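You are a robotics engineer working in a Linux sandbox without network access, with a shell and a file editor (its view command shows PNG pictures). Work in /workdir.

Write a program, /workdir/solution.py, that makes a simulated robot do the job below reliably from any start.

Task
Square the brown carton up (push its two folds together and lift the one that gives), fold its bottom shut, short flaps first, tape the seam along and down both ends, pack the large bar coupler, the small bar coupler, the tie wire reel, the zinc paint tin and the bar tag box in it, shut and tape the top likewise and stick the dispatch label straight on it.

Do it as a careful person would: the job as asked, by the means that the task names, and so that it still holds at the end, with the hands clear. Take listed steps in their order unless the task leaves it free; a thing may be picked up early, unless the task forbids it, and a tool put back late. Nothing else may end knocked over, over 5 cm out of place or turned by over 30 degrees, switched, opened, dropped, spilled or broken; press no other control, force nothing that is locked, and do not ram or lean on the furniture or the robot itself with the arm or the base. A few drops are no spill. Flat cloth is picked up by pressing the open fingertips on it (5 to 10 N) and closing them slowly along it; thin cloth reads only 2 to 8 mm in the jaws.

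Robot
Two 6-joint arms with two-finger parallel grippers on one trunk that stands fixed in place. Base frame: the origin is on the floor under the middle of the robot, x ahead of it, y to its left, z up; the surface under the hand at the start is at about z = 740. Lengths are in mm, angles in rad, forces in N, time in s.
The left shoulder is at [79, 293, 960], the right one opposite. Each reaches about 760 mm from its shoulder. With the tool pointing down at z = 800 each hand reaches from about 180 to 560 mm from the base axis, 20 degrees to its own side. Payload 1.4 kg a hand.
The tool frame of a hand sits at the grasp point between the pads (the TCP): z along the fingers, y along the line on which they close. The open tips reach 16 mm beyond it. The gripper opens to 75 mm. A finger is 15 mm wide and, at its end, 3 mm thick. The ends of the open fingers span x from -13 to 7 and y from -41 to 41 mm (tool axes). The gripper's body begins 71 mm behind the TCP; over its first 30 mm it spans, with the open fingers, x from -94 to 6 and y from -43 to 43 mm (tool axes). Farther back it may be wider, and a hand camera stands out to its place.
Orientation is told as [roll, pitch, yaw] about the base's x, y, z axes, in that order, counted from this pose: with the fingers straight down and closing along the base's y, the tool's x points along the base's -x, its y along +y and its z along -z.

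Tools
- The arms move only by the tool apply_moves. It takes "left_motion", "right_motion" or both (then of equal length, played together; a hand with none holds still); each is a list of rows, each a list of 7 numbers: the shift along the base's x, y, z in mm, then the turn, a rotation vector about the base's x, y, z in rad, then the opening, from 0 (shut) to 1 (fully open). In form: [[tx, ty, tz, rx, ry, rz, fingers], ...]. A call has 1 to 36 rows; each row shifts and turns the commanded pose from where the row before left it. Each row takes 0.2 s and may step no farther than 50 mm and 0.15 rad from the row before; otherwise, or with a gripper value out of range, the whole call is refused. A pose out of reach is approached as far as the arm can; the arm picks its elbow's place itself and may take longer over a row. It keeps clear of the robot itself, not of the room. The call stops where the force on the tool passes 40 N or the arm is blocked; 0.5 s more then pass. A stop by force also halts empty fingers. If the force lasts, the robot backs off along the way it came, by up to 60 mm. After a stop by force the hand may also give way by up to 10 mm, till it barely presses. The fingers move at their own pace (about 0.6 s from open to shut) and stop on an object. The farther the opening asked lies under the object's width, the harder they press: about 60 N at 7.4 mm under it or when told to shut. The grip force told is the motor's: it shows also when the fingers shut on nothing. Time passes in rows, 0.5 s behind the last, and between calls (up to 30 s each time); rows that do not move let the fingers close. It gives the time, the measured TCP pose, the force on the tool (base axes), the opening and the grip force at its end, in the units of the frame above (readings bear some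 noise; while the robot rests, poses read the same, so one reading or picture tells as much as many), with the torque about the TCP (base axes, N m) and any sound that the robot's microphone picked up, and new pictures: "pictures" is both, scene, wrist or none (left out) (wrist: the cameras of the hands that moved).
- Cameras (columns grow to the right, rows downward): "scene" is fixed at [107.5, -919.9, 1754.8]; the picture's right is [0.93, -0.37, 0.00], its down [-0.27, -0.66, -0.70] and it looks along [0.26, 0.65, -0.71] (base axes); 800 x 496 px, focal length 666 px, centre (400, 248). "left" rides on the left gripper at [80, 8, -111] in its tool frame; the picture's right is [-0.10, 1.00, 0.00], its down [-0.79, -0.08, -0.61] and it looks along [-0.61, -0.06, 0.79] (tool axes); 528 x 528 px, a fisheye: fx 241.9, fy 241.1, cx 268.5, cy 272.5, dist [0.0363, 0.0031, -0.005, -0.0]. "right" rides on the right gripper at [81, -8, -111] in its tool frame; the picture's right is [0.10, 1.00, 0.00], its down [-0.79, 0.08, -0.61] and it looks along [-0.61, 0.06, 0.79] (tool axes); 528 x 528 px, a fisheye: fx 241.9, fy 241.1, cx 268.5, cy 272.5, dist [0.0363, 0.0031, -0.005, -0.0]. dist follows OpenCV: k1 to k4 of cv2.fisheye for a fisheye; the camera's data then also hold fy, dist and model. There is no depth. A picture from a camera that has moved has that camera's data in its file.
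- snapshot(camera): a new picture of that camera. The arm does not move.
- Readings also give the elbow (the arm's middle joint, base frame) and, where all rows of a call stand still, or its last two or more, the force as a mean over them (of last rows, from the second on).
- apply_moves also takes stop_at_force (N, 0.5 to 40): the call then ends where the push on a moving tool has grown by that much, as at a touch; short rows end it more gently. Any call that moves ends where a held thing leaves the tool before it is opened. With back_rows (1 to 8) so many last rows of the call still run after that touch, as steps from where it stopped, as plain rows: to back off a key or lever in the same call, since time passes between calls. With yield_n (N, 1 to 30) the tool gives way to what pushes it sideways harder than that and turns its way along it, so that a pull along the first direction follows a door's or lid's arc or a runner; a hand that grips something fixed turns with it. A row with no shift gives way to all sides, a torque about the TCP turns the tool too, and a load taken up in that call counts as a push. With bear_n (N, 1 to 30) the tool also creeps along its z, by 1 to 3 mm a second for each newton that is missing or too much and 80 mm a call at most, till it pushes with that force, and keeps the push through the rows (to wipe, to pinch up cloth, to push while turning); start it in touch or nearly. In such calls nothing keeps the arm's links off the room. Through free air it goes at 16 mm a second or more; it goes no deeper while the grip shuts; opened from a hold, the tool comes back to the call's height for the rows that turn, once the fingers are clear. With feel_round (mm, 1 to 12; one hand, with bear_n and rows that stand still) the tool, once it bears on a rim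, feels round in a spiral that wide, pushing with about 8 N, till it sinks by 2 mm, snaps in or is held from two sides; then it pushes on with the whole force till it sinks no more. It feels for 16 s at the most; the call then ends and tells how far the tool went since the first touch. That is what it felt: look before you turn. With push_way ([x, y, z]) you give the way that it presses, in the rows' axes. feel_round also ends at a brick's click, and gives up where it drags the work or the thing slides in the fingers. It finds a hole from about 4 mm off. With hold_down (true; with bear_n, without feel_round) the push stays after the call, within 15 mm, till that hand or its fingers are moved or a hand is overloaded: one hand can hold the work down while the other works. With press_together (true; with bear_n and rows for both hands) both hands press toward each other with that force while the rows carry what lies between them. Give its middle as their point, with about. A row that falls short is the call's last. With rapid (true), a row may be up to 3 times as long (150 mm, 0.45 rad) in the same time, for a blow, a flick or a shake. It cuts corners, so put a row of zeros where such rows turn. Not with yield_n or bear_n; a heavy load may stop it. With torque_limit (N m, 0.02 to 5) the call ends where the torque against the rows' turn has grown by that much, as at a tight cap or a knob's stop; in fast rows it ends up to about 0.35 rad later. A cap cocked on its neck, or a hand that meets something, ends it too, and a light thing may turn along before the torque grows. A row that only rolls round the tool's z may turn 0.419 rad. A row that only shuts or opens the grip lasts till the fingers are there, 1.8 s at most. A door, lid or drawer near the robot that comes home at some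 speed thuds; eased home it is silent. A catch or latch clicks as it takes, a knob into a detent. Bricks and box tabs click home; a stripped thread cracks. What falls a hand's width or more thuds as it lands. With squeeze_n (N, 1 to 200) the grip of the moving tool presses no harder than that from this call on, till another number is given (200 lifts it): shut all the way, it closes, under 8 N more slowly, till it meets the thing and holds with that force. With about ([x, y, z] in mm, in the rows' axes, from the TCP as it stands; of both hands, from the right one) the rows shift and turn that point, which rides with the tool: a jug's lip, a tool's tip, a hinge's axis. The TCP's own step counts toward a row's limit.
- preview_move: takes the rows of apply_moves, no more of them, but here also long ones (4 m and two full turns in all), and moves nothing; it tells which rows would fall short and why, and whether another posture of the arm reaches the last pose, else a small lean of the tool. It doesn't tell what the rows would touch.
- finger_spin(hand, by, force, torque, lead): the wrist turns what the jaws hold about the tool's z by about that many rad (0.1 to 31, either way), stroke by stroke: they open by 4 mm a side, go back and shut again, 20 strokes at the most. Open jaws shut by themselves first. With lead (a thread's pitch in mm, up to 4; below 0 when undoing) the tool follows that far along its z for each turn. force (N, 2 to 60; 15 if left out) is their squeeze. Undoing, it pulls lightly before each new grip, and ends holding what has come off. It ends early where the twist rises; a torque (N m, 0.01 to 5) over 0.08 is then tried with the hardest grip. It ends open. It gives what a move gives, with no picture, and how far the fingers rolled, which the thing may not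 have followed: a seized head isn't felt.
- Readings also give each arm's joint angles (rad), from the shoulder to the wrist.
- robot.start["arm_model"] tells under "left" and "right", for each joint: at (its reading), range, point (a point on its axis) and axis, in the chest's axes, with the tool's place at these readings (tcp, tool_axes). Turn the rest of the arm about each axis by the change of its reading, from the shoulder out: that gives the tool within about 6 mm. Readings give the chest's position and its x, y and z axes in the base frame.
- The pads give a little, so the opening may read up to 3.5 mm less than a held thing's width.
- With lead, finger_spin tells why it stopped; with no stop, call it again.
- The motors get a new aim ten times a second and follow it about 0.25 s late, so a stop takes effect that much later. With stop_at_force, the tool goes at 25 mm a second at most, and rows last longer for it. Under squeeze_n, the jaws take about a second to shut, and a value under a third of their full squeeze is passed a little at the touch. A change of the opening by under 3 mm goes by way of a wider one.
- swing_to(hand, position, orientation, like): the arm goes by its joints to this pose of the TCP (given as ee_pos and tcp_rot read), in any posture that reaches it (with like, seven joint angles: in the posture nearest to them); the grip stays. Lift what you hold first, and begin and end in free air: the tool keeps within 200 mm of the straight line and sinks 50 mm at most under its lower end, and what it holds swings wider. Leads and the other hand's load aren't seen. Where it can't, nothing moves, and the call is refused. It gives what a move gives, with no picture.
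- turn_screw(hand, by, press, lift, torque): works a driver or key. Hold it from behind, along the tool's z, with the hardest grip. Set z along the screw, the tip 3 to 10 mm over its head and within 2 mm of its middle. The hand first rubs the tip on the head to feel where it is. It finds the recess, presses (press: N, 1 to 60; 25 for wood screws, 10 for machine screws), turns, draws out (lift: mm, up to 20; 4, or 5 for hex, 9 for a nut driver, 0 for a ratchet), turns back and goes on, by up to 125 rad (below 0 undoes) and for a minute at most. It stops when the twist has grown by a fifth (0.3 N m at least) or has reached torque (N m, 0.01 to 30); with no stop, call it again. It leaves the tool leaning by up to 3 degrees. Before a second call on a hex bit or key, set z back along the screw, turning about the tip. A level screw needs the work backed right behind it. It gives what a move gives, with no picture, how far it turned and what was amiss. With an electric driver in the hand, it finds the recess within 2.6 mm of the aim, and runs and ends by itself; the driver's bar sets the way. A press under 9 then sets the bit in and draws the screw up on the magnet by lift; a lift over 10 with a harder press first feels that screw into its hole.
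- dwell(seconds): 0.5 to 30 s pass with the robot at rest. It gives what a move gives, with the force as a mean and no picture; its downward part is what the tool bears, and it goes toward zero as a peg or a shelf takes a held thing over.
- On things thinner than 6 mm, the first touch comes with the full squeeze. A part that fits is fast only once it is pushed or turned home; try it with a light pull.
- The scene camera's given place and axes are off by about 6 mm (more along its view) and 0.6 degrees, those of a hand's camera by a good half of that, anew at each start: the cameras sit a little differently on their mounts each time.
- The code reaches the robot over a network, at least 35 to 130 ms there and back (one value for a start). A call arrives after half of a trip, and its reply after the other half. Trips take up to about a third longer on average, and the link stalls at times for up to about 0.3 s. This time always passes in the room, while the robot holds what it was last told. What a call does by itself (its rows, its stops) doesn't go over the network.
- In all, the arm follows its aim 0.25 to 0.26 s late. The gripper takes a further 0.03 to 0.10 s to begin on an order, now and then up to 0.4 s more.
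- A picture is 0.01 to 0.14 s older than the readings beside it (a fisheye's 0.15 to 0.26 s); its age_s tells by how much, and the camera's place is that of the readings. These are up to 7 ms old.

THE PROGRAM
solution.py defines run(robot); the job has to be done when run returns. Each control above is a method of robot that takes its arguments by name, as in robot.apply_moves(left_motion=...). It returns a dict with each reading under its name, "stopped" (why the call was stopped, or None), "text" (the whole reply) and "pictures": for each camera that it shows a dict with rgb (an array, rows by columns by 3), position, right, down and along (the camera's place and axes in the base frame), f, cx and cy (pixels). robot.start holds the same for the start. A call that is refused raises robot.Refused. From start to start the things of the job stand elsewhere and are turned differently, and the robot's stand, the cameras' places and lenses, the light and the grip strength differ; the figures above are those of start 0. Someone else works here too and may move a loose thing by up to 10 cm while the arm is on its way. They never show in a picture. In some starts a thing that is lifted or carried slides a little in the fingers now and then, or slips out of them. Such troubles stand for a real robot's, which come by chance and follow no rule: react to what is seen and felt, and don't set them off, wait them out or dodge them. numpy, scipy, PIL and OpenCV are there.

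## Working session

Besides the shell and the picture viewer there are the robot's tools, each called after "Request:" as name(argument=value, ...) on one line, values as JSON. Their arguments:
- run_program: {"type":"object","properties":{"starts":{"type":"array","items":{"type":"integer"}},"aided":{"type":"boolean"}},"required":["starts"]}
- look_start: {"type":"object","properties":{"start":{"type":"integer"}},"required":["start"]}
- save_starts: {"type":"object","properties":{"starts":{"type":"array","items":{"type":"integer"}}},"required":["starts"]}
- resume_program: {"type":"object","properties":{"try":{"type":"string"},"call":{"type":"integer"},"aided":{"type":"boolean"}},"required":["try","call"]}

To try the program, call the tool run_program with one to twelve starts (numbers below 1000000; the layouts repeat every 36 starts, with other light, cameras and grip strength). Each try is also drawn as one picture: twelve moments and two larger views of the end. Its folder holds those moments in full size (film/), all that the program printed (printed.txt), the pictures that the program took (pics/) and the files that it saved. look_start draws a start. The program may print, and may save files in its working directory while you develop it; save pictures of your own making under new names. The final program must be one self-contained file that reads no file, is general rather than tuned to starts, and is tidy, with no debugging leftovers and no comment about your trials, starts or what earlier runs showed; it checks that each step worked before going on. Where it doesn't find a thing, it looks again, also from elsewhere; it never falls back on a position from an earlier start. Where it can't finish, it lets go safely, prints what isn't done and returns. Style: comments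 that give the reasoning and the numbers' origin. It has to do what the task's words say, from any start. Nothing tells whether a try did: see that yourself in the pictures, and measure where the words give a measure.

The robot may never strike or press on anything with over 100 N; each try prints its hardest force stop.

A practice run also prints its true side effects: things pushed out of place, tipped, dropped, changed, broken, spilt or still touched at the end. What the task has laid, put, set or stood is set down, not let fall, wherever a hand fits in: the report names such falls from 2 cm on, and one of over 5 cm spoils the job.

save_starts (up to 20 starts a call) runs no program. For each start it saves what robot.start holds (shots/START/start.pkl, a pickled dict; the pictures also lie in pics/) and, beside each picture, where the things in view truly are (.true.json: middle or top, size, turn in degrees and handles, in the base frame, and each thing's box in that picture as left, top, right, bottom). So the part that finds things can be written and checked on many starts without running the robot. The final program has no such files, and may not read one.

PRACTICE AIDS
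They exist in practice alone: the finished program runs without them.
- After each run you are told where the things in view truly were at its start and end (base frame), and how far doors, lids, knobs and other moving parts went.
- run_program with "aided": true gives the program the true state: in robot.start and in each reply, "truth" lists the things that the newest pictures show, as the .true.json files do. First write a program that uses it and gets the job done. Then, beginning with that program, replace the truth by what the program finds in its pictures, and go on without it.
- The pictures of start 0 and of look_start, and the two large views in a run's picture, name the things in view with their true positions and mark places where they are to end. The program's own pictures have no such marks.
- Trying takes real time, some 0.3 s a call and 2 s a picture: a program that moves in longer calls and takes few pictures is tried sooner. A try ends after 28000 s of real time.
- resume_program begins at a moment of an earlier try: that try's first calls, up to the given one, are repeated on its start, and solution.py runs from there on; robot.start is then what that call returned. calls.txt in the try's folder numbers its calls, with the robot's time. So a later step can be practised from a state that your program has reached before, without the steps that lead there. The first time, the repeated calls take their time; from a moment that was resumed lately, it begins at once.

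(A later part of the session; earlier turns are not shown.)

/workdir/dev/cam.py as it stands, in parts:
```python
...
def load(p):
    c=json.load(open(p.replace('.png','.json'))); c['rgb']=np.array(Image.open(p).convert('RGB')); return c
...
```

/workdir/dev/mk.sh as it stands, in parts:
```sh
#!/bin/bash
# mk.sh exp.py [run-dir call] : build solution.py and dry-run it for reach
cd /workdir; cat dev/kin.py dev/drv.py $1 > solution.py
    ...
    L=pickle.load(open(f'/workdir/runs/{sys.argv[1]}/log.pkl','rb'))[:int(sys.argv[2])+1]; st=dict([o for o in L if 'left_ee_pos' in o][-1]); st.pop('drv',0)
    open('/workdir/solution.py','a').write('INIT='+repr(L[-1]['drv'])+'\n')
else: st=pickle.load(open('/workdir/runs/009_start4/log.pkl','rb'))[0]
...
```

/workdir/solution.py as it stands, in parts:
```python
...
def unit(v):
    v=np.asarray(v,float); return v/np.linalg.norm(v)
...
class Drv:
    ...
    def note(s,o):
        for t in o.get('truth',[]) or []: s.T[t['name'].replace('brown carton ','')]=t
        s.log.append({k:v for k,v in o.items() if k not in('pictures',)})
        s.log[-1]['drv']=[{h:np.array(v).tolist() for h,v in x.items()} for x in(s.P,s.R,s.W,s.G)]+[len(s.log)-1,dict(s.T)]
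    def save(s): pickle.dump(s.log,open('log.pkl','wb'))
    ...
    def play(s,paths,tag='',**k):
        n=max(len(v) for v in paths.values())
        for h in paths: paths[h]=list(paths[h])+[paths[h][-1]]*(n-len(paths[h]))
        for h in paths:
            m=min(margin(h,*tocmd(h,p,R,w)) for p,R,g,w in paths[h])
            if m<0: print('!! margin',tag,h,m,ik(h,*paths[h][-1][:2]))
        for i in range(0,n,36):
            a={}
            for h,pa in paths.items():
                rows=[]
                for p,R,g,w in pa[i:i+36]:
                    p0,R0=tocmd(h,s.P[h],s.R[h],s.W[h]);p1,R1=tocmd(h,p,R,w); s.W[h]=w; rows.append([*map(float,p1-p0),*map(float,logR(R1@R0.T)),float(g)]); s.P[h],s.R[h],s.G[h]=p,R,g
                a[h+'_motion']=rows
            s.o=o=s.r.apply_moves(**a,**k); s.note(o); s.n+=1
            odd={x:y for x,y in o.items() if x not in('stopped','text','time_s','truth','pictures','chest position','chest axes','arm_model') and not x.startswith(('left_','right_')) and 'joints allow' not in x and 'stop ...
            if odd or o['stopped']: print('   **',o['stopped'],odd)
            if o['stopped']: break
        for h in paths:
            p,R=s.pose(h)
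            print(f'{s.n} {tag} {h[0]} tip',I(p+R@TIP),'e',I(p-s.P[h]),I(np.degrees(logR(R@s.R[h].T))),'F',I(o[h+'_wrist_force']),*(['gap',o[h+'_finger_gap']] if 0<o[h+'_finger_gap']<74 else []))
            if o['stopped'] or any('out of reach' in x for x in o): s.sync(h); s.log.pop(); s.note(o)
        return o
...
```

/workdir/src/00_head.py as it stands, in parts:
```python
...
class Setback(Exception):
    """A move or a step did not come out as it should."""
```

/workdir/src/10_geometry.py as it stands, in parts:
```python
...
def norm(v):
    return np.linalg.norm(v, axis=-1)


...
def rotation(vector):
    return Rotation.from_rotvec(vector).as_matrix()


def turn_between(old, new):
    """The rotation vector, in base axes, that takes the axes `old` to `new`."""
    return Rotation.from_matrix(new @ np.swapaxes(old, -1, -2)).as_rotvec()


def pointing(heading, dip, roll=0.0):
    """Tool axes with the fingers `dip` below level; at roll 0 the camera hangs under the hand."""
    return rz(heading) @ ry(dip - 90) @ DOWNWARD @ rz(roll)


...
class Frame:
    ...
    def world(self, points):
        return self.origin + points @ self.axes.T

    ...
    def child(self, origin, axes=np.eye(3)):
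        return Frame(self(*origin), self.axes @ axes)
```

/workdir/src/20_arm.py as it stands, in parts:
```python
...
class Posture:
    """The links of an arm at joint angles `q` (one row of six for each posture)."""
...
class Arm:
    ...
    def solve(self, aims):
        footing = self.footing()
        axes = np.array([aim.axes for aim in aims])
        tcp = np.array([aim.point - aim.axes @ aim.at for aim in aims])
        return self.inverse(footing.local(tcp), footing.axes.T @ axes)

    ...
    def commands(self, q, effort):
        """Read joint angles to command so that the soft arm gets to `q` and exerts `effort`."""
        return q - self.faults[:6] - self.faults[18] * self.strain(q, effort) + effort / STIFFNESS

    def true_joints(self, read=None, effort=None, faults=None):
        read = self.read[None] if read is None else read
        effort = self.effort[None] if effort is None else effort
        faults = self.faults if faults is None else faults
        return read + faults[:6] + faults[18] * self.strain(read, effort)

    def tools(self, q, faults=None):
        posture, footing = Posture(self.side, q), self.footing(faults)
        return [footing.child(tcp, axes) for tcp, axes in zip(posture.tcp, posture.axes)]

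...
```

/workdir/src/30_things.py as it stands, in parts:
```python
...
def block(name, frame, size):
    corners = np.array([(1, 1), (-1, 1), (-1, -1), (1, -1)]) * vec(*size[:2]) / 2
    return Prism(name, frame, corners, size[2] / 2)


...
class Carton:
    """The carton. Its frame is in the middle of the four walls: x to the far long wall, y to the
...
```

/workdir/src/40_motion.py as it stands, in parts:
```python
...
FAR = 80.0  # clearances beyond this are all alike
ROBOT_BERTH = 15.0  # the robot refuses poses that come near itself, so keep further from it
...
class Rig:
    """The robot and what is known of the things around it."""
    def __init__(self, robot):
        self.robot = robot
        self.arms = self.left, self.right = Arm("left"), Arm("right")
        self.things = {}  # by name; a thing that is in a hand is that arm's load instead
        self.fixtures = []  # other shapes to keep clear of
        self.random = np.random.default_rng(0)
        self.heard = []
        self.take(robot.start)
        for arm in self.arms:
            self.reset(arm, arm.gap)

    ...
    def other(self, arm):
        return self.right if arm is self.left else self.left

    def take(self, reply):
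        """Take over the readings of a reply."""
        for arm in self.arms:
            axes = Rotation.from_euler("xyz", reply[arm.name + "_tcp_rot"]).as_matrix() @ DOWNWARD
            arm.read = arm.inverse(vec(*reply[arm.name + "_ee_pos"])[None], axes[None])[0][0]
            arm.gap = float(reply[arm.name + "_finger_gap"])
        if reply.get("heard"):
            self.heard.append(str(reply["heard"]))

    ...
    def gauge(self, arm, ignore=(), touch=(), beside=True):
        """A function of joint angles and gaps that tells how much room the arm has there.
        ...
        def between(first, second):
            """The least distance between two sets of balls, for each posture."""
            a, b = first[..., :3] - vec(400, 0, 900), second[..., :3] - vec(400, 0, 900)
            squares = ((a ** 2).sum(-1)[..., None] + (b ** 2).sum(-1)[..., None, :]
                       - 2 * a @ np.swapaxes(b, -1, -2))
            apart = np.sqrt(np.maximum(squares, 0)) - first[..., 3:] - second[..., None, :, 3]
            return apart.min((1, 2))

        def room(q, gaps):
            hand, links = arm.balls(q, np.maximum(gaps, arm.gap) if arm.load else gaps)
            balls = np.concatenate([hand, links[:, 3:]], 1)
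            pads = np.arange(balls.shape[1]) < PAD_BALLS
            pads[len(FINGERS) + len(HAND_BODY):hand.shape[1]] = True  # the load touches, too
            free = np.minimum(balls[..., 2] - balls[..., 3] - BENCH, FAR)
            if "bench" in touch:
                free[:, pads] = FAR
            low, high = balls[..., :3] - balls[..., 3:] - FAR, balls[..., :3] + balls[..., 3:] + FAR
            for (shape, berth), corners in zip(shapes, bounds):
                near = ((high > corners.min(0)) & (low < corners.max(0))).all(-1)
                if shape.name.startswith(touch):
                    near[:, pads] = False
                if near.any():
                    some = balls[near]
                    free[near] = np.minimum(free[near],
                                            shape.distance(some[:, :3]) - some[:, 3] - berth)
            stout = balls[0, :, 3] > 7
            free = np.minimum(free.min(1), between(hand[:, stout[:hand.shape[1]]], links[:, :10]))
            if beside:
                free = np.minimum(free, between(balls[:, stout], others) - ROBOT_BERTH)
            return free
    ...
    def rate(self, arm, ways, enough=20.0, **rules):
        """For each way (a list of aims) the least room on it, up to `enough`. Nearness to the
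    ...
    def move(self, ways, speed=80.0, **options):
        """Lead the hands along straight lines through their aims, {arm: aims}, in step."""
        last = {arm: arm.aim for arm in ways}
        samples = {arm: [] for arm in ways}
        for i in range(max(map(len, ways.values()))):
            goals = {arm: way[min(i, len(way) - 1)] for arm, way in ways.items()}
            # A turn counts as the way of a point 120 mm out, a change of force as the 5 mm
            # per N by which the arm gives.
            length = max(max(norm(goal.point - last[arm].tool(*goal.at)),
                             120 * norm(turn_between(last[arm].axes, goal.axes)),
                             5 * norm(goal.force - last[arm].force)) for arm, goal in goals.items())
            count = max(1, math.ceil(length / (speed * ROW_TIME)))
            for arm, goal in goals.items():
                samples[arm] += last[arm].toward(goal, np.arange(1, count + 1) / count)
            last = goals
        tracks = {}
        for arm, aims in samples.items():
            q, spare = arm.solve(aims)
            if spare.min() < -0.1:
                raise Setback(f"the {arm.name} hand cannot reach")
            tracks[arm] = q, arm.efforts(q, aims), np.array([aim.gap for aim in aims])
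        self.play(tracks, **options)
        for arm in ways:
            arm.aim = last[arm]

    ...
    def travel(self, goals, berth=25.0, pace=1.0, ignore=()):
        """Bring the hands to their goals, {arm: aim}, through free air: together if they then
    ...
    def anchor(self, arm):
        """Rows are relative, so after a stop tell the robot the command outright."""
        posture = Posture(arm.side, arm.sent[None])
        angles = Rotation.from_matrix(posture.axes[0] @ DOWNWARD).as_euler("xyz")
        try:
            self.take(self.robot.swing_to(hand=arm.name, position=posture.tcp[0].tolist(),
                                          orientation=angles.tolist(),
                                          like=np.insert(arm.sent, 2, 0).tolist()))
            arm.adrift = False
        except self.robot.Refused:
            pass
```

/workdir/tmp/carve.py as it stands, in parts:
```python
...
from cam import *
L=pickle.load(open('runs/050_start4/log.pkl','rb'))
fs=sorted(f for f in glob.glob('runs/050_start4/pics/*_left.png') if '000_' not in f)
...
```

View /workdir/tmp/a.png

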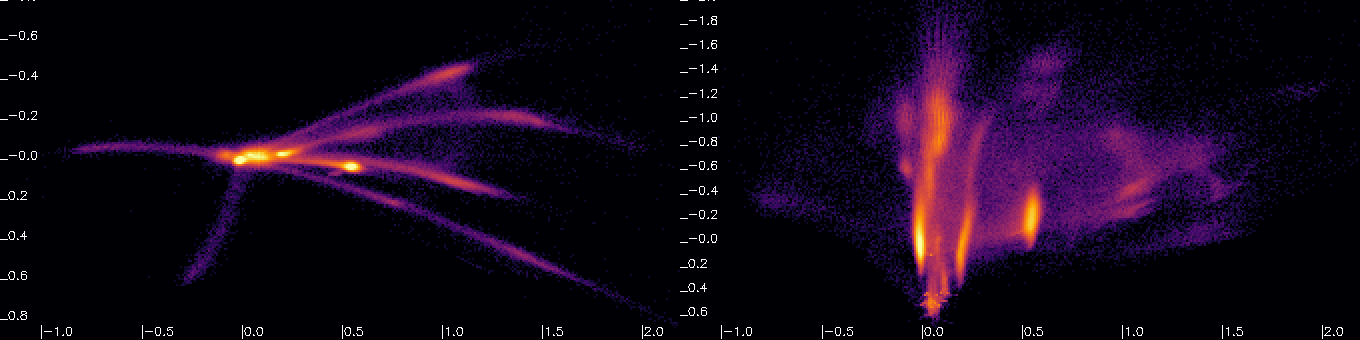

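```bash
cd /workdir/src
cat > 50_vision.py <<'E'
# ---------------------------------------------------------------------------------------------
# Seeing
# ---------------------------------------------------------------------------------------------

CARD_TINT = vec(0.48, 0.06)  # see tint(); a camera's colour cast shifts all tints alike


def tint(rgb):
    """Warmth (red over blue), greenness and brightness as logarithms, so that exposure and
    shading change the last alone."""
    red, green, blue = np.moveaxis(np.log(rgb + 8.0), -1, 0)
    return np.stack([red - blue, green - (red + blue) / 2, (red + green + blue) / 3], -1)


def near_tint(colours, centre, spread):
    """1 at this warmth and greenness, 0 from `spread` away on."""
    return np.clip(2 - 2 * norm((colours[..., :2] - centre) / spread), 0, 1)


def ray_hits(prism, origin, directions):
    """How far along each ray the prism begins; infinite for those that miss it."""
    sides = unit(np.roll(prism.outline, -1, 0) - prism.outline)[:, ::-1] * vec(1, -1)
    normals = np.vstack([np.c_[sides, np.zeros(len(sides))], UP, -UP])
    reach = np.r_[(sides * prism.outline).sum(1), prism.half, prism.half]
    slope = directions @ prism.frame.axes @ normals.T + 1e-12
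    crossing = (reach - normals @ prism.frame.local(origin)) / slope
    enter = np.where(slope < 0, crossing, 0).max(-1)
    return np.where(enter < np.where(slope > 0, crossing, np.inf).min(-1), enter, np.inf)


class View:
    """A picture, and how the arms stood when it was taken."""

    def __init__(self, rig, camera, picture):
        self.camera, self.lens = camera, picture
        self.rgb = np.ascontiguousarray(picture["rgb"])
        self.given = Frame(vec(*picture["position"]), Rotation.from_matrix(
            np.column_stack([picture[axis] for axis in ("right", "down", "along")])).as_matrix())
        self.stance = {arm.name: (arm.read[None], arm.effort[None], arm.gap) for arm in rig.arms}
        colours = tint(cv2.resize(self.rgb, None, fx=0.25, fy=0.25, interpolation=cv2.INTER_AREA))
        card = colours[(near_tint(colours, CARD_TINT, (0.2, 0.08)) > 0) & (colours[..., 2] > 4.3)]
        if len(card) > 200 and camera not in rig.casts:
            rig.casts[camera] = np.r_[np.median(card[:, :2], 0) - CARD_TINT, 0]
        self.cast = rig.casts.get(camera, ZERO)
        self.frame = self.robot_balls = None
        self.place(rig)

    def place(self, rig):
        """Work out where the camera and the arms truly were, by the present calibration."""
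        self.frame = self.given.child(rig.scene_faults[:3], rotation(rig.scene_faults[3:]))
        balls = []
        for arm in rig.arms:
            read, effort, gap = self.stance[arm.name]
            balls += [group[0] for group in arm.balls(arm.true_joints(read, effort), gap)]
            if arm.name == self.camera:
                self.frame = hand_cameras(arm, [self], arm.faults)[0]
        balls = np.vstack(balls)
        self.robot_balls = balls[norm(balls[:, :3] - self.frame.origin) > 60]

    def project(self, points):
        local, lens = self.frame.local(points), self.lens
        if lens.get("model") == "fisheye":
            off = norm(local[..., :2]) + 1e-9
            angle = np.minimum(np.arctan2(off, local[..., 2]), 1.6)
            scale = angle * np.polyval([*lens["dist"][::-1], 1], angle ** 2) / off
        else:
            scale = 1 / np.maximum(local[..., 2], 1)
        return (local[..., :2] * scale[..., None] * vec(lens["f"], lens.get("fy", lens["f"]))
                + vec(lens["cx"], lens["cy"]))

    def colours(self, pixels):
        pixels = pixels.astype(np.float32)
        rgb = cv2.remap(self.rgb, pixels[..., 0], pixels[..., 1], cv2.INTER_LINEAR,
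                        borderMode=cv2.BORDER_REPLICATE)
        return tint(rgb.astype(np.float32)) - self.cast.astype(np.float32)

    def covers(self, pixels):
        inside = ((pixels > 3) & (pixels < np.array(self.rgb.shape[1::-1]) - 4)).all(-1)
        if self.lens.get("model") == "fisheye":  # it is black outside a circle
            inside &= norm(pixels - vec(self.lens["cx"], self.lens["cy"])) < 262
        return inside

    def sees(self, points, others=()):
        """Which points lie in the picture and behind neither the robot nor the `others`."""
        rays = points - self.frame.origin
        depth, rays = norm(rays), unit(rays)
        seen = self.covers(self.project(points))
        centres = self.robot_balls[:, :3] - self.frame.origin
        along = rays @ centres.T
        seen &= ~((norm(centres) ** 2 - along ** 2 < (1.1 * self.robot_balls[:, 3] + 3) ** 2)
                  & (along > 0) & (along < depth[..., None])).any(-1)
        for prism in (*others, *TRUNK):
            seen &= ray_hits(prism, self.frame.origin, rays) > depth
        return seen

    def outline(self, prisms, others, spacing):
        """Points on the outline that the prisms together show: the prism of each, its place on
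        that prism, its pixel and the outward direction in the picture."""
        owners, spots, points, outward = [], [], [], []
        for index, prism in enumerate(prisms):
            eye, ring = prism.frame.local(self.frame.origin), prism.outline
            step, to_eye = np.roll(ring, -1, 0) - ring, eye[:2] - ring
            facing = step[:, 1] * to_eye[:, 0] > step[:, 0] * to_eye[:, 1]
            top, foot = (np.c_[ring, np.full(len(ring), z)] for z in (prism.half, -prism.half))
            rim = np.r_[facing != np.roll(facing, 1), facing != (eye[2] > prism.half),
                        facing != (eye[2] < -prism.half)]
            starts = np.vstack([foot, top, foot])[rim]
            edges = np.vstack([top, np.roll(top, -1, 0), np.roll(foot, -1, 0)])[rim] - starts
            counts = np.round(norm(edges) / spacing).astype(int)
            shares = np.concatenate([(np.arange(n) + 0.5) / max(n, 1) for n in [0, *counts]])
            edges = np.repeat(edges, counts, 0)
            local = np.repeat(starts, counts, 0) + shares[:, None] * edges
            normal = unit(np.cross(edges, local - eye))
            normal *= np.sign((normal * local).sum(1))[:, None]
            owners.append(np.full(len(local), index))
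            spots.append(local)
            points.append(prism.frame.world(local))
            outward.append(normal @ prism.frame.axes.T)
        owners, spots, points, outward = map(np.concatenate, (owners, spots, points, outward))
        keep = self.sees(points, others)
        pixel_size = norm(points - self.frame.origin)[:, None] / self.lens["f"]
        for prism, pixels in itertools.product(prisms, (0.7, 3.0)):
            keep[keep] = np.isinf(ray_hits(
                prism, self.frame.origin,
                (points + pixels * pixel_size * outward - self.frame.origin)[keep]))
        pixels = self.project(points[keep])
        return (owners[keep], spots[keep], pixels,
                unit(self.project((points + outward)[keep]) - pixels))


def card_edges(colours):
    """How much each profile (a row of colours, half a pixel apart) steps from card to other."""
    warmth = np.clip(colours[..., 0], -0.15, 0.6)
    inside = np.roll(gaussian_filter1d(warmth, 2, axis=1), 5, 1) > 0.28
    return -gaussian_filter1d(warmth, 2, axis=1, order=1) * inside / 0.018


def robust_step(residuals, x, spread, scale):
    """One Gauss-Newton step with Cauchy weights and a prior of `spread` around zero.
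    It returns the new x and the information that the residuals alone hold."""
    base = residuals(x)
    slopes = np.stack([(residuals(x + d) - base) / d.sum() for d in np.diag(spread * 1e-3)], -1)
    step, information = np.zeros(len(x)), np.zeros((len(x), len(x)))
    for _ in range(4):
        weights = 1 / (1 + ((base + slopes @ step) / scale) ** 2)
        information = slopes.T @ (weights[:, None] * slopes)
        step = -np.linalg.solve(information + np.diag(spread ** -2.0),
                                slopes.T @ (weights * base) + x / spread ** 2)
    return x + step, information


@dataclass(frozen=True)
class Fit:
    x: np.ndarray
    information: np.ndarray
    support: float  # the share of the outline that lies on an edge in the pictures
    count: int  # of so many points in all


def fit(views, model, spread, reach, edges=card_edges, others=(), spacing=9.0):
    """Vary x so that the outline of the prisms model(x) lies on edges in the views. The edges are
    looked for within `reach` mm at first, then ever more narrowly."""
    spread = np.array(spread, float)
    x, information, hits = np.zeros(len(spread)), np.zeros((len(spread),) * 2), np.zeros(0)
    for width in np.geomspace(reach, 2.5, 3 + int(2 * math.log2(reach / 2.5))):
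        prisms, matches, hits = model(x), [], []
        for view in views:
            owners, spots, pixels, normals = view.outline(prisms, others, spacing)
            if not len(owners):
                continue
            span = max(2.0, width * view.lens["f"] / norm(prisms[0].frame.local(view.frame.origin)))
            offsets = np.arange(-math.ceil(span) - 4, math.ceil(span) + 4.1, 0.5)
            strength = edges(view.colours(pixels[:, None] + offsets[:, None] * normals[:, None]))
            peak = (strength > np.roll(strength, 1, 1)) & (strength >= np.roll(strength, -1, 1))
            merit = np.minimum(strength, 3) * peak * (1 - 0.5 * (offsets / span) ** 2)
            pick = (merit * (np.abs(offsets) <= span)).argmax(1)
            before, at, after = (strength[np.arange(len(pick)), pick + i] for i in (-1, 0, 1))
            found = (at > 1) & (pick > 0)
            offset = offsets[pick] + 0.25 * (after - before) / (2 * at - before - after + 1e-6)
            matches.append((view, owners[found], spots[found], normals[found] * 2 / span,
                            (pixels + offset[:, None] * normals)[found]))
            hits.append(found & (np.abs(offset) < span))
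        hits = np.concatenate(hits + [[]])
        if hits.sum() < 6:
            break

        def residuals(trial):
            frames = [prism.frame for prism in model(trial)]
            origins, axes = np.array([f.origin for f in frames]), np.array([f.axes for f in frames])
            return np.concatenate([
                ((v.project(origins[own] + (axes[own] @ on[..., None])[..., 0]) - edge) * n).sum(1)
                for v, own, on, n, edge in matches])
        x, information = robust_step(residuals, x, spread, 0.6)
    return Fit(x, information, hits.sum() / max(len(hits), 20), len(hits))


def hand_cameras(arm, views, faults):
    """Where a hand's camera truly was for these views, if the arm has these faults."""
    read, effort = (np.vstack([view.stance[arm.name][i] for view in views]) for i in (0, 1))
    told, skew = Posture(arm.side, read), rotation(faults[15:18])
    return [tool.child((view.given.origin - tcp) @ axes + faults[12:15],
                       skew @ axes.T @ view.given.axes)
            for view, tcp, axes, tool in zip(views, told.tcp, told.axes,
                                             arm.tools(arm.true_joints(read, effort, faults), faults))]


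def look(rig, *cameras):
    return [View(rig, camera, rig.robot.snapshot(camera=camera)["pictures"][camera])
            for camera in cameras]


class Plan:
    """A grid over the bench, onto which views are laid as if seen from above."""

    def __init__(self, low, high, cell):
        self.cell = cell
        self.xy = np.stack(np.meshgrid(*(np.arange(a, b, cell) for a, b in zip(low, high)),
                                       indexing="ij"), -1)

    def lay(self, view, height, others=()):
        """The colours that the view shows at this height, and where it shows any."""
        points = np.dstack([self.xy, np.full(self.xy.shape[:2], height)])
        coarse = view.sees(points[1::3, 1::3], others).astype(np.uint8)
        seen = cv2.resize(coarse, self.xy.shape[1::-1], interpolation=cv2.INTER_NEAREST) > 0
        return cv2.blur(view.colours(view.project(points)), (3, 3)), seen

    def match(self, evidence, length, width, rim, yaws):
        """Where a rectangle has the most evidence within it and the least on a rim around it:
        the difference of the two means, x, y and yaw."""
        reach = math.ceil((math.hypot(length, width) / 2 + rim) / self.cell)
        offsets = np.stack(np.mgrid[-reach:reach + 1, -reach:reach + 1], -1) * self.cell
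        best = (-np.inf, 0, 0, 0)
        for yaw in yaws:
            beyond = (np.abs(offsets @ rz(yaw)[:2, :2]) - vec(length, width) / 2).max(-1)
            within, around = beyond < 0, (beyond > 0) & (beyond < rim)
            scores = cv2.filter2D(evidence.astype(np.float32), -1,
                                  within / within.sum() - around / around.sum(),
                                  borderType=cv2.BORDER_CONSTANT)
            cell = np.unravel_index(scores.argmax(), scores.shape)
            best = max(best, (float(scores[cell]), *self.xy[cell], yaw))
        return best
E
cat > 55_calibrate.py <<'E'
# ---------------------------------------------------------------------------------------------
# Calibrating on the flat carton
# ---------------------------------------------------------------------------------------------

SCENE_SPREAD = vec(6, 6, 10, 0.01, 0.01, 0.01)  # the task gives 6 mm and 0.6 degrees
VIEW_SCATTER = vec(0.7, 0.7, 0.7, 0.003, 0.003, 0.003)  # play in the joints, blur of the edges
WORKPLACE = ((0, -900), (950, 550))  # all that the arms can reach, and a little more


@dataclass(frozen=True)
class Sighting:
    """The carton's frame in the frame of one view's camera, and weights for its errors."""
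    view: View
    frame: Frame
    weights: np.ndarray


def spot_flat_carton(views):
    """The flat carton, to a centimetre or so: a card-coloured rectangle of its size."""
    plan, card, count = Plan(*WORKPLACE, 6), 0, 0.01
    for view in views:
        colours, seen = plan.lay(view, BENCH + 10)
        trust = 4 if view.camera == "scene" else 1  # the hands' cameras are degrees off as yet
        card = card + trust * seen * (near_tint(colours, CARD_TINT, (0.2, 0.1)) - 0.4)
        count = count + trust * seen
    score, x, y, yaw = plan.match(card / count, 2 * (LONG_RIM + FLAP), LENGTH + WIDTH, 30,
                                  range(-90, 90, 3))
    return Carton(x, y, yaw) if score > 0.45 else None


def sight(rig, view, reach):
    """Fit the carton to one view in all six degrees of freedom."""
    frame, prisms = rig.carton.frame, rig.carton.prisms()

    def moved(x):
        new = frame.child(x[:3], rotation(x[3:]))
        return [replace(prism, frame=new.child(frame.local(prism.frame.origin),
                                               frame.axes.T @ prism.frame.axes))
                for prism in prisms]
    result = fit([view], moved, [reach] * 3 + [reach / 600] * 3, reach)
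    if result.support < 0.6 or result.count < 40:
        return None
    found = frame.child(result.x[:3], rotation(result.x[3:]))
    # Neighbouring points of an edge err alike, so six of them count as one.
    loose = np.diag([1e-4] * 3 + [1.0] * 3)
    scatter = np.linalg.inv(result.information + loose) * 1.5 + np.diag(VIEW_SCATTER ** 2)
    return Sighting(view, Frame(view.frame.local(found.origin), view.frame.axes.T @ found.axes),
                    np.linalg.cholesky(np.linalg.inv(scatter)).T)


def adjust(rig, sightings):
    """Find the faults of arms and cameras with which all sightings put the carton in one place.
    It returns how badly each sighting then fits (1 is as expected)."""
    carton, n = rig.carton, len(FAULT_SPREAD)
    groups = [[s for s in sightings if s.view.camera == camera]
              for camera in ("left", "right", "scene")]

    def placed(x):
        return replace(carton, x=carton.x + x[-3], y=carton.y + x[-2], yaw=carton.yaw + x[-1])

    def residuals(x):
        cameras = []
        for i, arm in enumerate(rig.arms):
            if groups[i]:
                cameras += hand_cameras(arm, [s.view for s in groups[i]],
                                        USUAL_FAULTS + x[i * n:i * n + n])
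        cameras += [s.view.given.child(x[-9:-6], rotation(x[-6:-3])) for s in groups[2]]
        frame, ordered = placed(x).frame, sum(groups, [])
        found = [camera.child(s.frame.origin, s.frame.axes) for camera, s in zip(cameras, ordered)]
        errors = np.c_[frame.local(np.array([f.origin for f in found])),
                       turn_between(frame.axes, np.array([f.axes for f in found])) @ frame.axes]
        return np.concatenate([s.weights @ error for s, error in zip(ordered, errors)])

    x = np.r_[rig.left.faults - USUAL_FAULTS, rig.right.faults - USUAL_FAULTS,
              rig.scene_faults, ZERO]
    for scale in (8, 2.5):
        x, _ = robust_step(residuals, x, np.r_[FAULT_SPREAD, FAULT_SPREAD, SCENE_SPREAD,
                                               50, 50, 10], scale)
    rig.left.faults, rig.right.faults = USUAL_FAULTS + x[:n], USUAL_FAULTS + x[n:2 * n]
    rig.scene_faults = x[-9:-3]
    misfit = np.sqrt((residuals(x).reshape(-1, 6) ** 2).mean(1))
    rig.note(placed(x))
    return misfit


def viewpoints(rig, arm, count, berth):
    """Aims from which the hand's camera sees the carton, with joint angles as unlike as can be:
    only then can the offsets of the six joints be told apart."""
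    carton, draw = rig.carton, rig.random.uniform
    aims = []
    for _ in range(1500):
        axes = pointing(carton.yaw - arm.side * draw(-25, 100), draw(15, 90), draw(-150, 150))
        target = carton.frame(0, arm.side * draw(0, 170), draw(-100, 100)) + draw(0, 100) * UP
        aim = Aim(target - draw(110, 300) * axes[:, 2], axes)
        # The fingers hide what lies over 30 degrees to their side of the camera's view.
        to_carton = unit(aim.tool.local(carton.frame.origin) - vec(80, 0, -111))
        if (arm.side * carton.frame.local(aim.point)[1] > 110 and abs(to_carton[1]) < 0.5
                and -0.3 < to_carton[0] < 0.15):
            aims.append(aim)
    scores = rig.rate(arm, [[aim] for aim in aims], enough=berth, beside=False)
    q, spare = arm.solve(aims)
    good = np.flatnonzero((scores > 10) & (spare > 0.2))
    good = good[rig.gauge(arm, beside=False)(q[good], 0) > berth]
    if len(good) < count:
        raise Setback(f"the {arm.name} camera cannot get a view of the carton")
    scaled, chosen = q * vec(2, 2, 1.5, 1, 1.2, 0.5), []
    taken = [arm.true_joints()[0] * vec(2, 2, 1.5, 1, 1.2, 0.5)]
    for _ in range(count):
        chosen.append(good[norm(scaled[good, None] - np.array(taken)).min(1).argmax()])
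        taken.append(scaled[chosen[-1]])
    here, tour = arm.true_joints()[0], []
    while chosen:  # always on to the nearest one
        chosen.sort(key=lambda i: -np.abs(q[i] - here).max())
        here = q[chosen[-1]]
        tour.append(aims[chosen.pop()])
    return tour


def calibrate(rig):
    """Find the flat carton and calibrate on it. It returns all the views that this took."""
    views = [View(rig, camera, picture) for camera, picture in rig.robot.start["pictures"].items()]
    carton = spot_flat_carton(views)
    if carton is None:
        raise Setback("no flat carton is to be seen")
    rig.note(carton)
    # The instruction board leans on the bench a hand's width behind the carton.
    behind = Frame(carton.frame.origin, rz(carton.yaw)).child((370, 0, 150))
    rig.fixtures = [block("board", behind, (240, 460, 320))]
    sightings = []
    for count, berth, reach in ((5, 130, 45), (7, 95, 20), (5, 95, 12)):
        tours = [viewpoints(rig, arm, count, berth) for arm in rig.arms]
        new = []
        for i, aims in enumerate(zip(*tours)):
            try:
                rig.travel(dict(zip(rig.arms, aims)), berth=min(berth, FAR))
            except Setback as e:
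                print(e)
                continue
            new += look(rig, "left", "right", *["scene"] * (i % 4 == 0))
        sightings += filter(None, (sight(rig, view, reach) for view in new))
        views += new
        print(len(sightings), adjust(rig, sightings).round(1))
    return views
E
python3 - <<'P'
s=open('40_motion.py').read()
s=s.replace("""        self.heard = []
""","""        self.heard = []
        self.scene_faults = np.zeros(6)  # shift and tilt of the scene camera, in its own axes
        self.casts = {}  # each camera's colour cast
""")
s=s.replace("free = np.minimum(balls[..., 2] - balls[..., 3] - BENCH, FAR)","free = balls[..., 2] - balls[..., 3] - BENCH")
s=s.replace("free = np.minimum(free.min(1), between(hand[:, stout[:hand.shape[1]]], links[:, :10]))","""own = between(hand[:, stout[:hand.shape[1]]], links[:, :10]) - ROBOT_BERTH
            free = np.where(own > 0, free.min(1), np.minimum(free.min(1), own))""")
open('40_motion.py','w').write(s)
s=open('55_calibrate.py').read()
s=s.replace("""    scores = rig.rate(arm, [[aim] for aim in aims], enough=berth, beside=False)
    q, spare = arm.solve(aims)
    good = np.flatnonzero((scores > 10) & (spare > 0.2))
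""","""    q, spare = arm.solve(aims)
    good = np.flatnonzero(spare > 0.2)
""")
s=s.replace("""    rig.fixtures = [block("board", behind, (240, 460, 320))]
""","""    board = block("board", behind, (240, 460, 320))
    # Until the things are found, keep above the tallest of them everywhere.
    rig.fixtures = [board, block("things", Frame(vec(0, 0, BENCH), np.eye(3)),
                                 (3000, 3000, 2 * SIZES[FEEDER][2]))]
""").replace("((5, 130, 45), (7, 95, 20), (5, 95, 12))","((5, 50, 45), (7, 20, 20), (5, 20, 12))").replace("berth=min(berth, FAR)","berth")
open('55_calibrate.py','w').write(s)
P
cat > 90_run.py <<'E'
# ---------------------------------------------------------------------------------------------
# The job
# ---------------------------------------------------------------------------------------------

STEPS = (("calibrate", calibrate),)


def run(robot):
    rig = Rig(robot)
    for _, step in STEPS:
        step(rig)
E
cat > ../dev/tail.py <<'E'


# ---- development harness (never part of the final file) ----
import io, os, pickle, sys, time, traceback, base64, zlib
np.set_printoptions(precision=1, suppress=True, linewidth=220)
def I(v): return ','.join(f'{x:.0f}' for x in v)
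class _P(pickle.Pickler):
    def persistent_id(s,o):
        if isinstance(o,Tap): return '@robot'
        if isinstance(o,type) and globals().get(o.__name__) is o and o.__module__==Rig.__module__: return o.__name__
def _dumps(o):
    f=io.BytesIO();_P(f).dump(o);return f.getvalue()
def _loads(b,robot=None):
    u=pickle.Unpickler(io.BytesIO(b));u.persistent_load=lambda k:robot if k=='@robot' else globals()[k];return u.load()
TRUTH={}
class Tap:
    def __init__(s,robot,n=0):
        s._r=robot;s.start=robot.start;s.Refused=robot.Refused;s.n=n;s.log=[];s.last=robot.start;s.pics=0;s.note(robot.start)
    def note(s,o):
        for t in o.get('truth') or []: TRUTH[t['name'].replace('brown carton ','')]=dict(t,call=s.n)
        if 'left_ee_pos' in o: s.last=o
        odd={x:y for x,y in o.items() if x not in('stopped','text','time_s','truth','pictures','chest position','chest axes','arm_model','taken') and not x.startswith(('left_','right_')) and 'joints allow' not in x}
        if odd or o.get('stopped'): print('   **',s.n,o.get('stopped') or '',str(odd)[:260])
    def __getattr__(s,k):
        def f(**a):
            o=getattr(s._r,k)(**a);s.n+=1;s.pics+=len(o.get('pictures') or ());s.note(o);return o
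        return f
VERBOSE=False;VIEWS=[];FRIC=[];RESUME=None;HOOK=None;UPTO=99;RIG=None
_play=Rig.play
def _play2(s,tracks,**k):
    before={a:a.sent for a in tracks}
    _play(s,tracks,**k)
    for a,(q,e,g) in tracks.items(): FRIC.append((a.name,s.robot.n,np.vstack([before[a],a.commands(q,e)+a.trim])[-12:],a.read,e[-1]))
Rig.play=_play2
def tell(rig,*arms,tag=''):
    for a in arms or rig.arms: print(f' {rig.robot.n} {tag} {a.name[0]} at',I(a.tool(*a.aim.at)),'lag',I(a.lag),I(np.degrees(turn_between(a.aim.axes,a.tool.axes))),'F',I(rig.robot.last[a.name+'_wrist_force']),f'gap {a.gap:.1f}')
_move=Rig.move
def _move2(s,ways,*a,**k):
    _move(s,ways,*a,**k)
    if VERBOSE: tell(s,*ways,tag=sys._getframe(1).f_code.co_name)
Rig.move=_move2
_vi=View.__init__
def _vi2(s,rig,camera,picture):
    _vi(s,rig,camera,picture)
    VIEWS.append(dict(camera=camera,call=rig.robot.n,pos=np.array(picture['position']),sum=int(s.rgb[::7,::7].sum()),rig=_dumps(rig),truth=dict(TRUTH)))
View.__init__=_vi2
def hinges():
    return ' '.join(f"{''.join(w[0] for w in n.split())}={t['now']:.0f}{'' if t['call']>=RIG.robot.n-3 else '?'}" for n,t in sorted(TRUTH.items(),key=lambda a:a[0].split()[::-1]) if 'now' in t)
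def peek(*cams):
    look(RIG,*(cams or['scene']));c=TRUTH.get('brown carton',{});print('      truth',c.get('centre'),c.get('yaw'),c.get('tilt'),hinges())
def run(robot):
    global RIG
    so=sys.stdout;sys.stdout=f=open('out.txt','w');cps={};t0=time.time()
    try:
        if RESUME:
            first,n,blob,tr=pickle.loads(zlib.decompress(base64.b64decode(RESUME)));TRUTH.update(tr);tap=Tap(robot,n);rig=_loads(blob,tap)
            for k,v in Rig(Tap(type('S',(),dict(start=robot.start if 'left_ee_pos' in robot.start else robot.dwell(seconds=.5),Refused=Exception)))).__dict__.items(): rig.__dict__.setdefault(k,v)
            tap.n+='left_ee_pos' not in robot.start
        else: first=0;tap=Tap(robot);rig=Rig(tap)
        RIG=rig
        for i in range(first,min(UPTO,len(STEPS))+1):
            cps[i]=(i,tap.n,_dumps(rig),dict(TRUTH))
            print(f'== {i}',STEPS[i][0] if i<len(STEPS) else 'END','call',tap.n,'t',tap.last.get('time_s'),'pics',tap.pics,'cpu %.0f wall %.0f'%(time.process_time(),time.time()-t0));f.flush()
            if HOOK: HOOK(rig,i)
            if i<min(UPTO,len(STEPS)): STEPS[i][1](rig)
    except Setback as e:
        print('SETBACK',e,[f'{x.name}:{x.lineno}' for x in traceback.extract_tb(e.__traceback__)[1:]]);tell(rig);peek('left','right','scene')
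    except Exception: traceback.print_exc(file=f)
    finally:
        pickle.dump(dict(cps=cps,views=VIEWS,fric=FRIC,truth=TRUTH),open('log.pkl','wb'));f.close();sys.stdout=so
E
cat > ../dev/b.py <<'E'
#!/usr/bin/env python3
"""b.py final | b.py [-x extra.py] [-r rundir step] [-u upto] [-v]"""
import sys,glob,pickle,zlib,base64
a=sys.argv[1:]
s='\n\n'.join(open(f).read() for f in sorted(glob.glob('/workdir/src/*.py')))
if 'final' not in a:
    s+=open('/workdir/dev/tail.py').read()
    if '-v' in a: s+='VERBOSE=True\n'
    if '-u' in a: s+=f'UPTO={a[a.index("-u")+1]}\n'
    if '-r' in a:
        i=a.index('-r');cp=pickle.load(open(f'/workdir/runs/{a[i+1]}/log.pkl','rb'))['cps'][int(a[i+2])]
        s+=f'RESUME={base64.b64encode(zlib.compress(pickle.dumps(cp)))!r}\n';print('resume',a[i+1],'call',cp[1])
    if '-x' in a: s+=open(a[a.index('-x')+1]).read()
open('/workdir/solution.py','w').write(s);compile(s,'solution.py','exec')
E
cat > ../dev/off.py <<'E'
"""offline helpers: exec(open('/workdir/dev/off.py').read())"""
import os; os.environ['OPENBLAS_NUM_THREADS']='1'
import glob,json
from PIL import Image
for _f in sorted(glob.glob('/workdir/src/*.py'))+['/workdir/dev/tail.py']: exec(compile(open(_f).read(),_f,'exec'))
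class Fake:
    class Refused(Exception): pass
    def __init__(s,start): s.start=dict(start); s.o={k:v for k,v in start.items() if k not in('pictures','arm_model')}; s.o['time_s']=0
    def apply_moves(s,**k):
        o=dict(s.o);n=0
        for h in('left','right'):
            p=np.array(o[h+'_ee_pos']);R=Rotation.from_euler('xyz',o[h+'_tcp_rot']).as_matrix()
            for r in k.get(h+'_motion',[]):
                assert norm(r[:3])<50 and norm(r[3:6])<0.15,r
                p=p+r[:3];R=rotation(r[3:6])@R;o[h+'_finger_gap']=r[6]*75;n=len(k[h+'_motion'])
            o[h+'_ee_pos']=p;o[h+'_tcp_rot']=Rotation.from_matrix(R).as_euler('xyz')
        o['time_s']=round(o['time_s']+n*.2+.6,1);s.o=o;return o
    def snapshot(s,camera): return {'pictures':{camera:s.start['pictures'][camera]}}
    def dwell(s,seconds): return s.o
    def swing_to(s,**k): return s.o
def shot(n):
    global RIG
    RIG=Rig(Tap(Fake(pickle.load(open(f'/workdir/shots/{n}/start.pkl','rb')))));return RIG
class Run:
    def __init__(s,name):
        s.dir=f'/workdir/runs/{name}';s.log=pickle.load(open(s.dir+'/log.pkl','rb'));s.meta=s.log['views'];s.files={}
        for c in('left','right','scene'):
            fs=sorted(glob.glob(f'{s.dir}/pics/*_{c}.png'),key=lambda f:int(os.path.basename(f).split('_')[0]));ms=[i for i,m in enumerate(s.meta) if m['camera']==c]
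            s.files.update(zip(ms,fs[len(fs)-len(ms):]))
    def rig(s,i): return _loads(s.meta[i]['rig'],shot(0).robot)
    def view(s,i,rig=None):
        f=s.files[i];p=json.load(open(f.replace('.png','.json')));p['rgb']=np.array(Image.open(f).convert('RGB'))
        assert int(p['rgb'][::7,::7].sum())==s.meta[i]['sum'],f
        r=_loads(s.meta[i]['rig']);v=View.__new__(View);_vi(v,r,s.meta[i]['camera'],p)
        if rig: v.place(rig)
        v.index=i;return v
def draw(view,prisms,others=(),im=None,col=(255,0,255),spacing=6):
    im=view.rgb.copy() if im is None else im
    for u in view.outline(prisms,others,spacing)[2]: im[int(round(u[1])),int(round(u[0]))]=col
    return im
def mont(ims,cols,w,names=None,out='/workdir/tmp/a.png'):
    ims=[cv2.resize(i,(w,int(i.shape[0]*w/i.shape[1])),interpolation=cv2.INTER_AREA) for i in ims];h=max(i.shape[0] for i in ims)
    M=np.full((h*((len(ims)-1)//cols+1),w*cols,3),255,np.uint8)
    for k,i in enumerate(ims):
        if names: cv2.putText(i,str(names[k]),(2,12),0,.45,(255,255,0))
        M[k//cols*h:k//cols*h+i.shape[0],k%cols*w:k%cols*w+w]=i
    Image.fromarray(M).save(out)
E
cd ..; cat > tmp/t.py <<'E'
exec(open('/workdir/dev/off.py').read())
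L=pickle.load(open('tmp/lay.pkl','rb'))
for n in range(36):
    rig=shot(n);t0=time.time();vs=[View(rig,c,p) for c,p in rig.robot.start['pictures'].items()];c=spot_flat_carton(vs)
    t=L[n].get('brown carton');e=''
    if t and c: o=vec(*t['centre'])+rz(t['yaw'])@vec(85,0,0);e=I([c.x-o[0],c.y-o[1],c.yaw-t['yaw']-90])
    rig.note(c);t1=time.time();S=[sight(rig,v,45) for v in vs];t2=time.time();m=adjust(rig,[s for s in S if s]);c=rig.carton
    print(n,e,[int(bool(s)) for s in S],m,I([c.x-o[0],c.y-o[1],c.yaw-t['yaw']-90]) if t else '','%.1f %.1f %.1f'%(t1-t0,t2-t1,time.time()-t2),end=' | ' if n%2==0 else '\n')
E
python3 tmp/t.py
```

```text
0 -11,-2,1 [1, 1, 1] [0.1 0.1 0.1] -1,-1,-1 0.2 0.3 0.1 | 1 0,-4,3 [1, 1, 1] [0.1 0.1 0.4] -5,-3,-0 0.2 0.4 0.1
2 -8,2,-3 [1, 1, 1] [0.3 0.1 0.4] 2,3,-0 0.3 0.4 0.1 | 3  [1, 1, 1] [0.  0.2 0.5]  0.2 0.3 0.1
4 -4,8,0 [1, 1, 1] [0.1 0.1 0.3] 2,2,-0 0.2 0.4 0.1 | 5 4,8,3 [1, 1, 1] [0.2 0.1 0.5] -4,0,-0 0.3 0.3 0.1
6 -6,4,1 [1, 1, 1] [0.1 0.1 0.5] -1,2,0 0.2 0.3 0.1 | 7 -1,1,-1 [1, 1, 1] [0.3 0.  0.3] 9,4,-0 0.3 0.4 0.1
8 -10,8,2 [1, 1, 0] [0.1 0.4] -6,1,-1 0.2 0.2 0.1 | 9 6,-8,2 [1, 1, 1] [0.3 0.1 0.5] 3,2,1 0.2 0.3 0.1
10 4,6,0 [1, 1, 1] [0.1 0.  0.1] 5,1,0 0.2 0.3 0.1 | 11 -7,5,2 [1, 1, 1] [0.2 0.1 0.1] 7,7,0 0.2 0.3 0.1
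12 -11,8,-1 [1, 1, 1] [0.1 0.2 0.2] -7,5,-0 0.2 0.4 0.1 | 13  [1, 1, 1] [0.1 0.1 0.1]  0.2 0.3 0.1
14 2,10,2 [1, 1, 1] [0.2 0.  0.3] -2,2,0 0.3 0.4 0.1 | 15 -10,1,2 [1, 1, 1] [0.5 0.1 0.4] 5,5,0 0.3 0.4 0.1
16 0,-10,3 [1, 1, 1] [0.1 0.  0.4] 8,-2,-0 0.3 0.4 0.1 | 17 -1,-9,3 [1, 1, 1] [0.3 0.  0.2] -1,-5,-0 0.2 0.4 0.1
18 12,4,0 [1, 1, 0] [0.1 0.1] 6,-3,1 0.2 0.3 0.1 | 19 3,-4,3 [1, 1, 1] [0.1 0.1 0.3] 11,-2,0 0.3 0.3 0.1
20 -1,12,2 [1, 1, 1] [0.1 0.1 0.2] -2,5,-0 0.2 0.4 0.1 | 21 2,2,0 [1, 1, 1] [0.  0.1 0.3] -0,5,0 0.2 0.4 0.1
22 1,15,0 [1, 1, 1] [0.1 0.  0.1] -2,-0,0 0.3 0.3 0.1 | 23  [1, 1, 1] [0.1 0.1 0.3]  0.3 0.4 0.1
24 -2,-11,0 [1, 1, 1] [3.7 0.2 0.3] -7,10,1 0.2 0.4 0.2 | 25 -3,-3,0 [1, 1, 1] [0.2 0.1 0.3] 3,-3,1 0.2 0.3 0.1
26 -9,4,1 [1, 1, 1] [0.1 0.2 0.2] 1,4,0 0.2 0.3 0.1 | 27  [1, 1, 1] [0.2 0.1 0.1]  0.3 0.4 0.2
28 -18,-4,0 [1, 1, 1] [0.1 0.2 0.2] 0,1,-0 0.3 0.4 0.2 | 29 -9,-17,2 [1, 1, 1] [2.6 0.2 0.4] 7,-9,0 0.3 0.4 0.1
30 -1,2,2 [1, 1, 1] [2.7 0.2 0.2] -11,28,0 0.3 0.3 0.1 | 31 -5,-10,-1 [1, 1, 1] [0.2 0.2 0.4] 3,-2,-0 0.3 0.4 0.1
32 -14,13,-2 [1, 1, 1] [0.1 0.2 0.1] -5,5,-0 0.3 0.4 0.1 | 33 -13,-11,-1 [1, 1, 1] [0.2 0.1 0.1] 5,-7,0 0.3 0.4 0.2
34 -10,2,3 [1, 1, 1] [0.1 0.1 0.2] 7,-1,1 0.3 0.4 0.1 | 35  [1, 1, 1] [0.1 0.2 0.2]  0.3 0.3 0.1
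```

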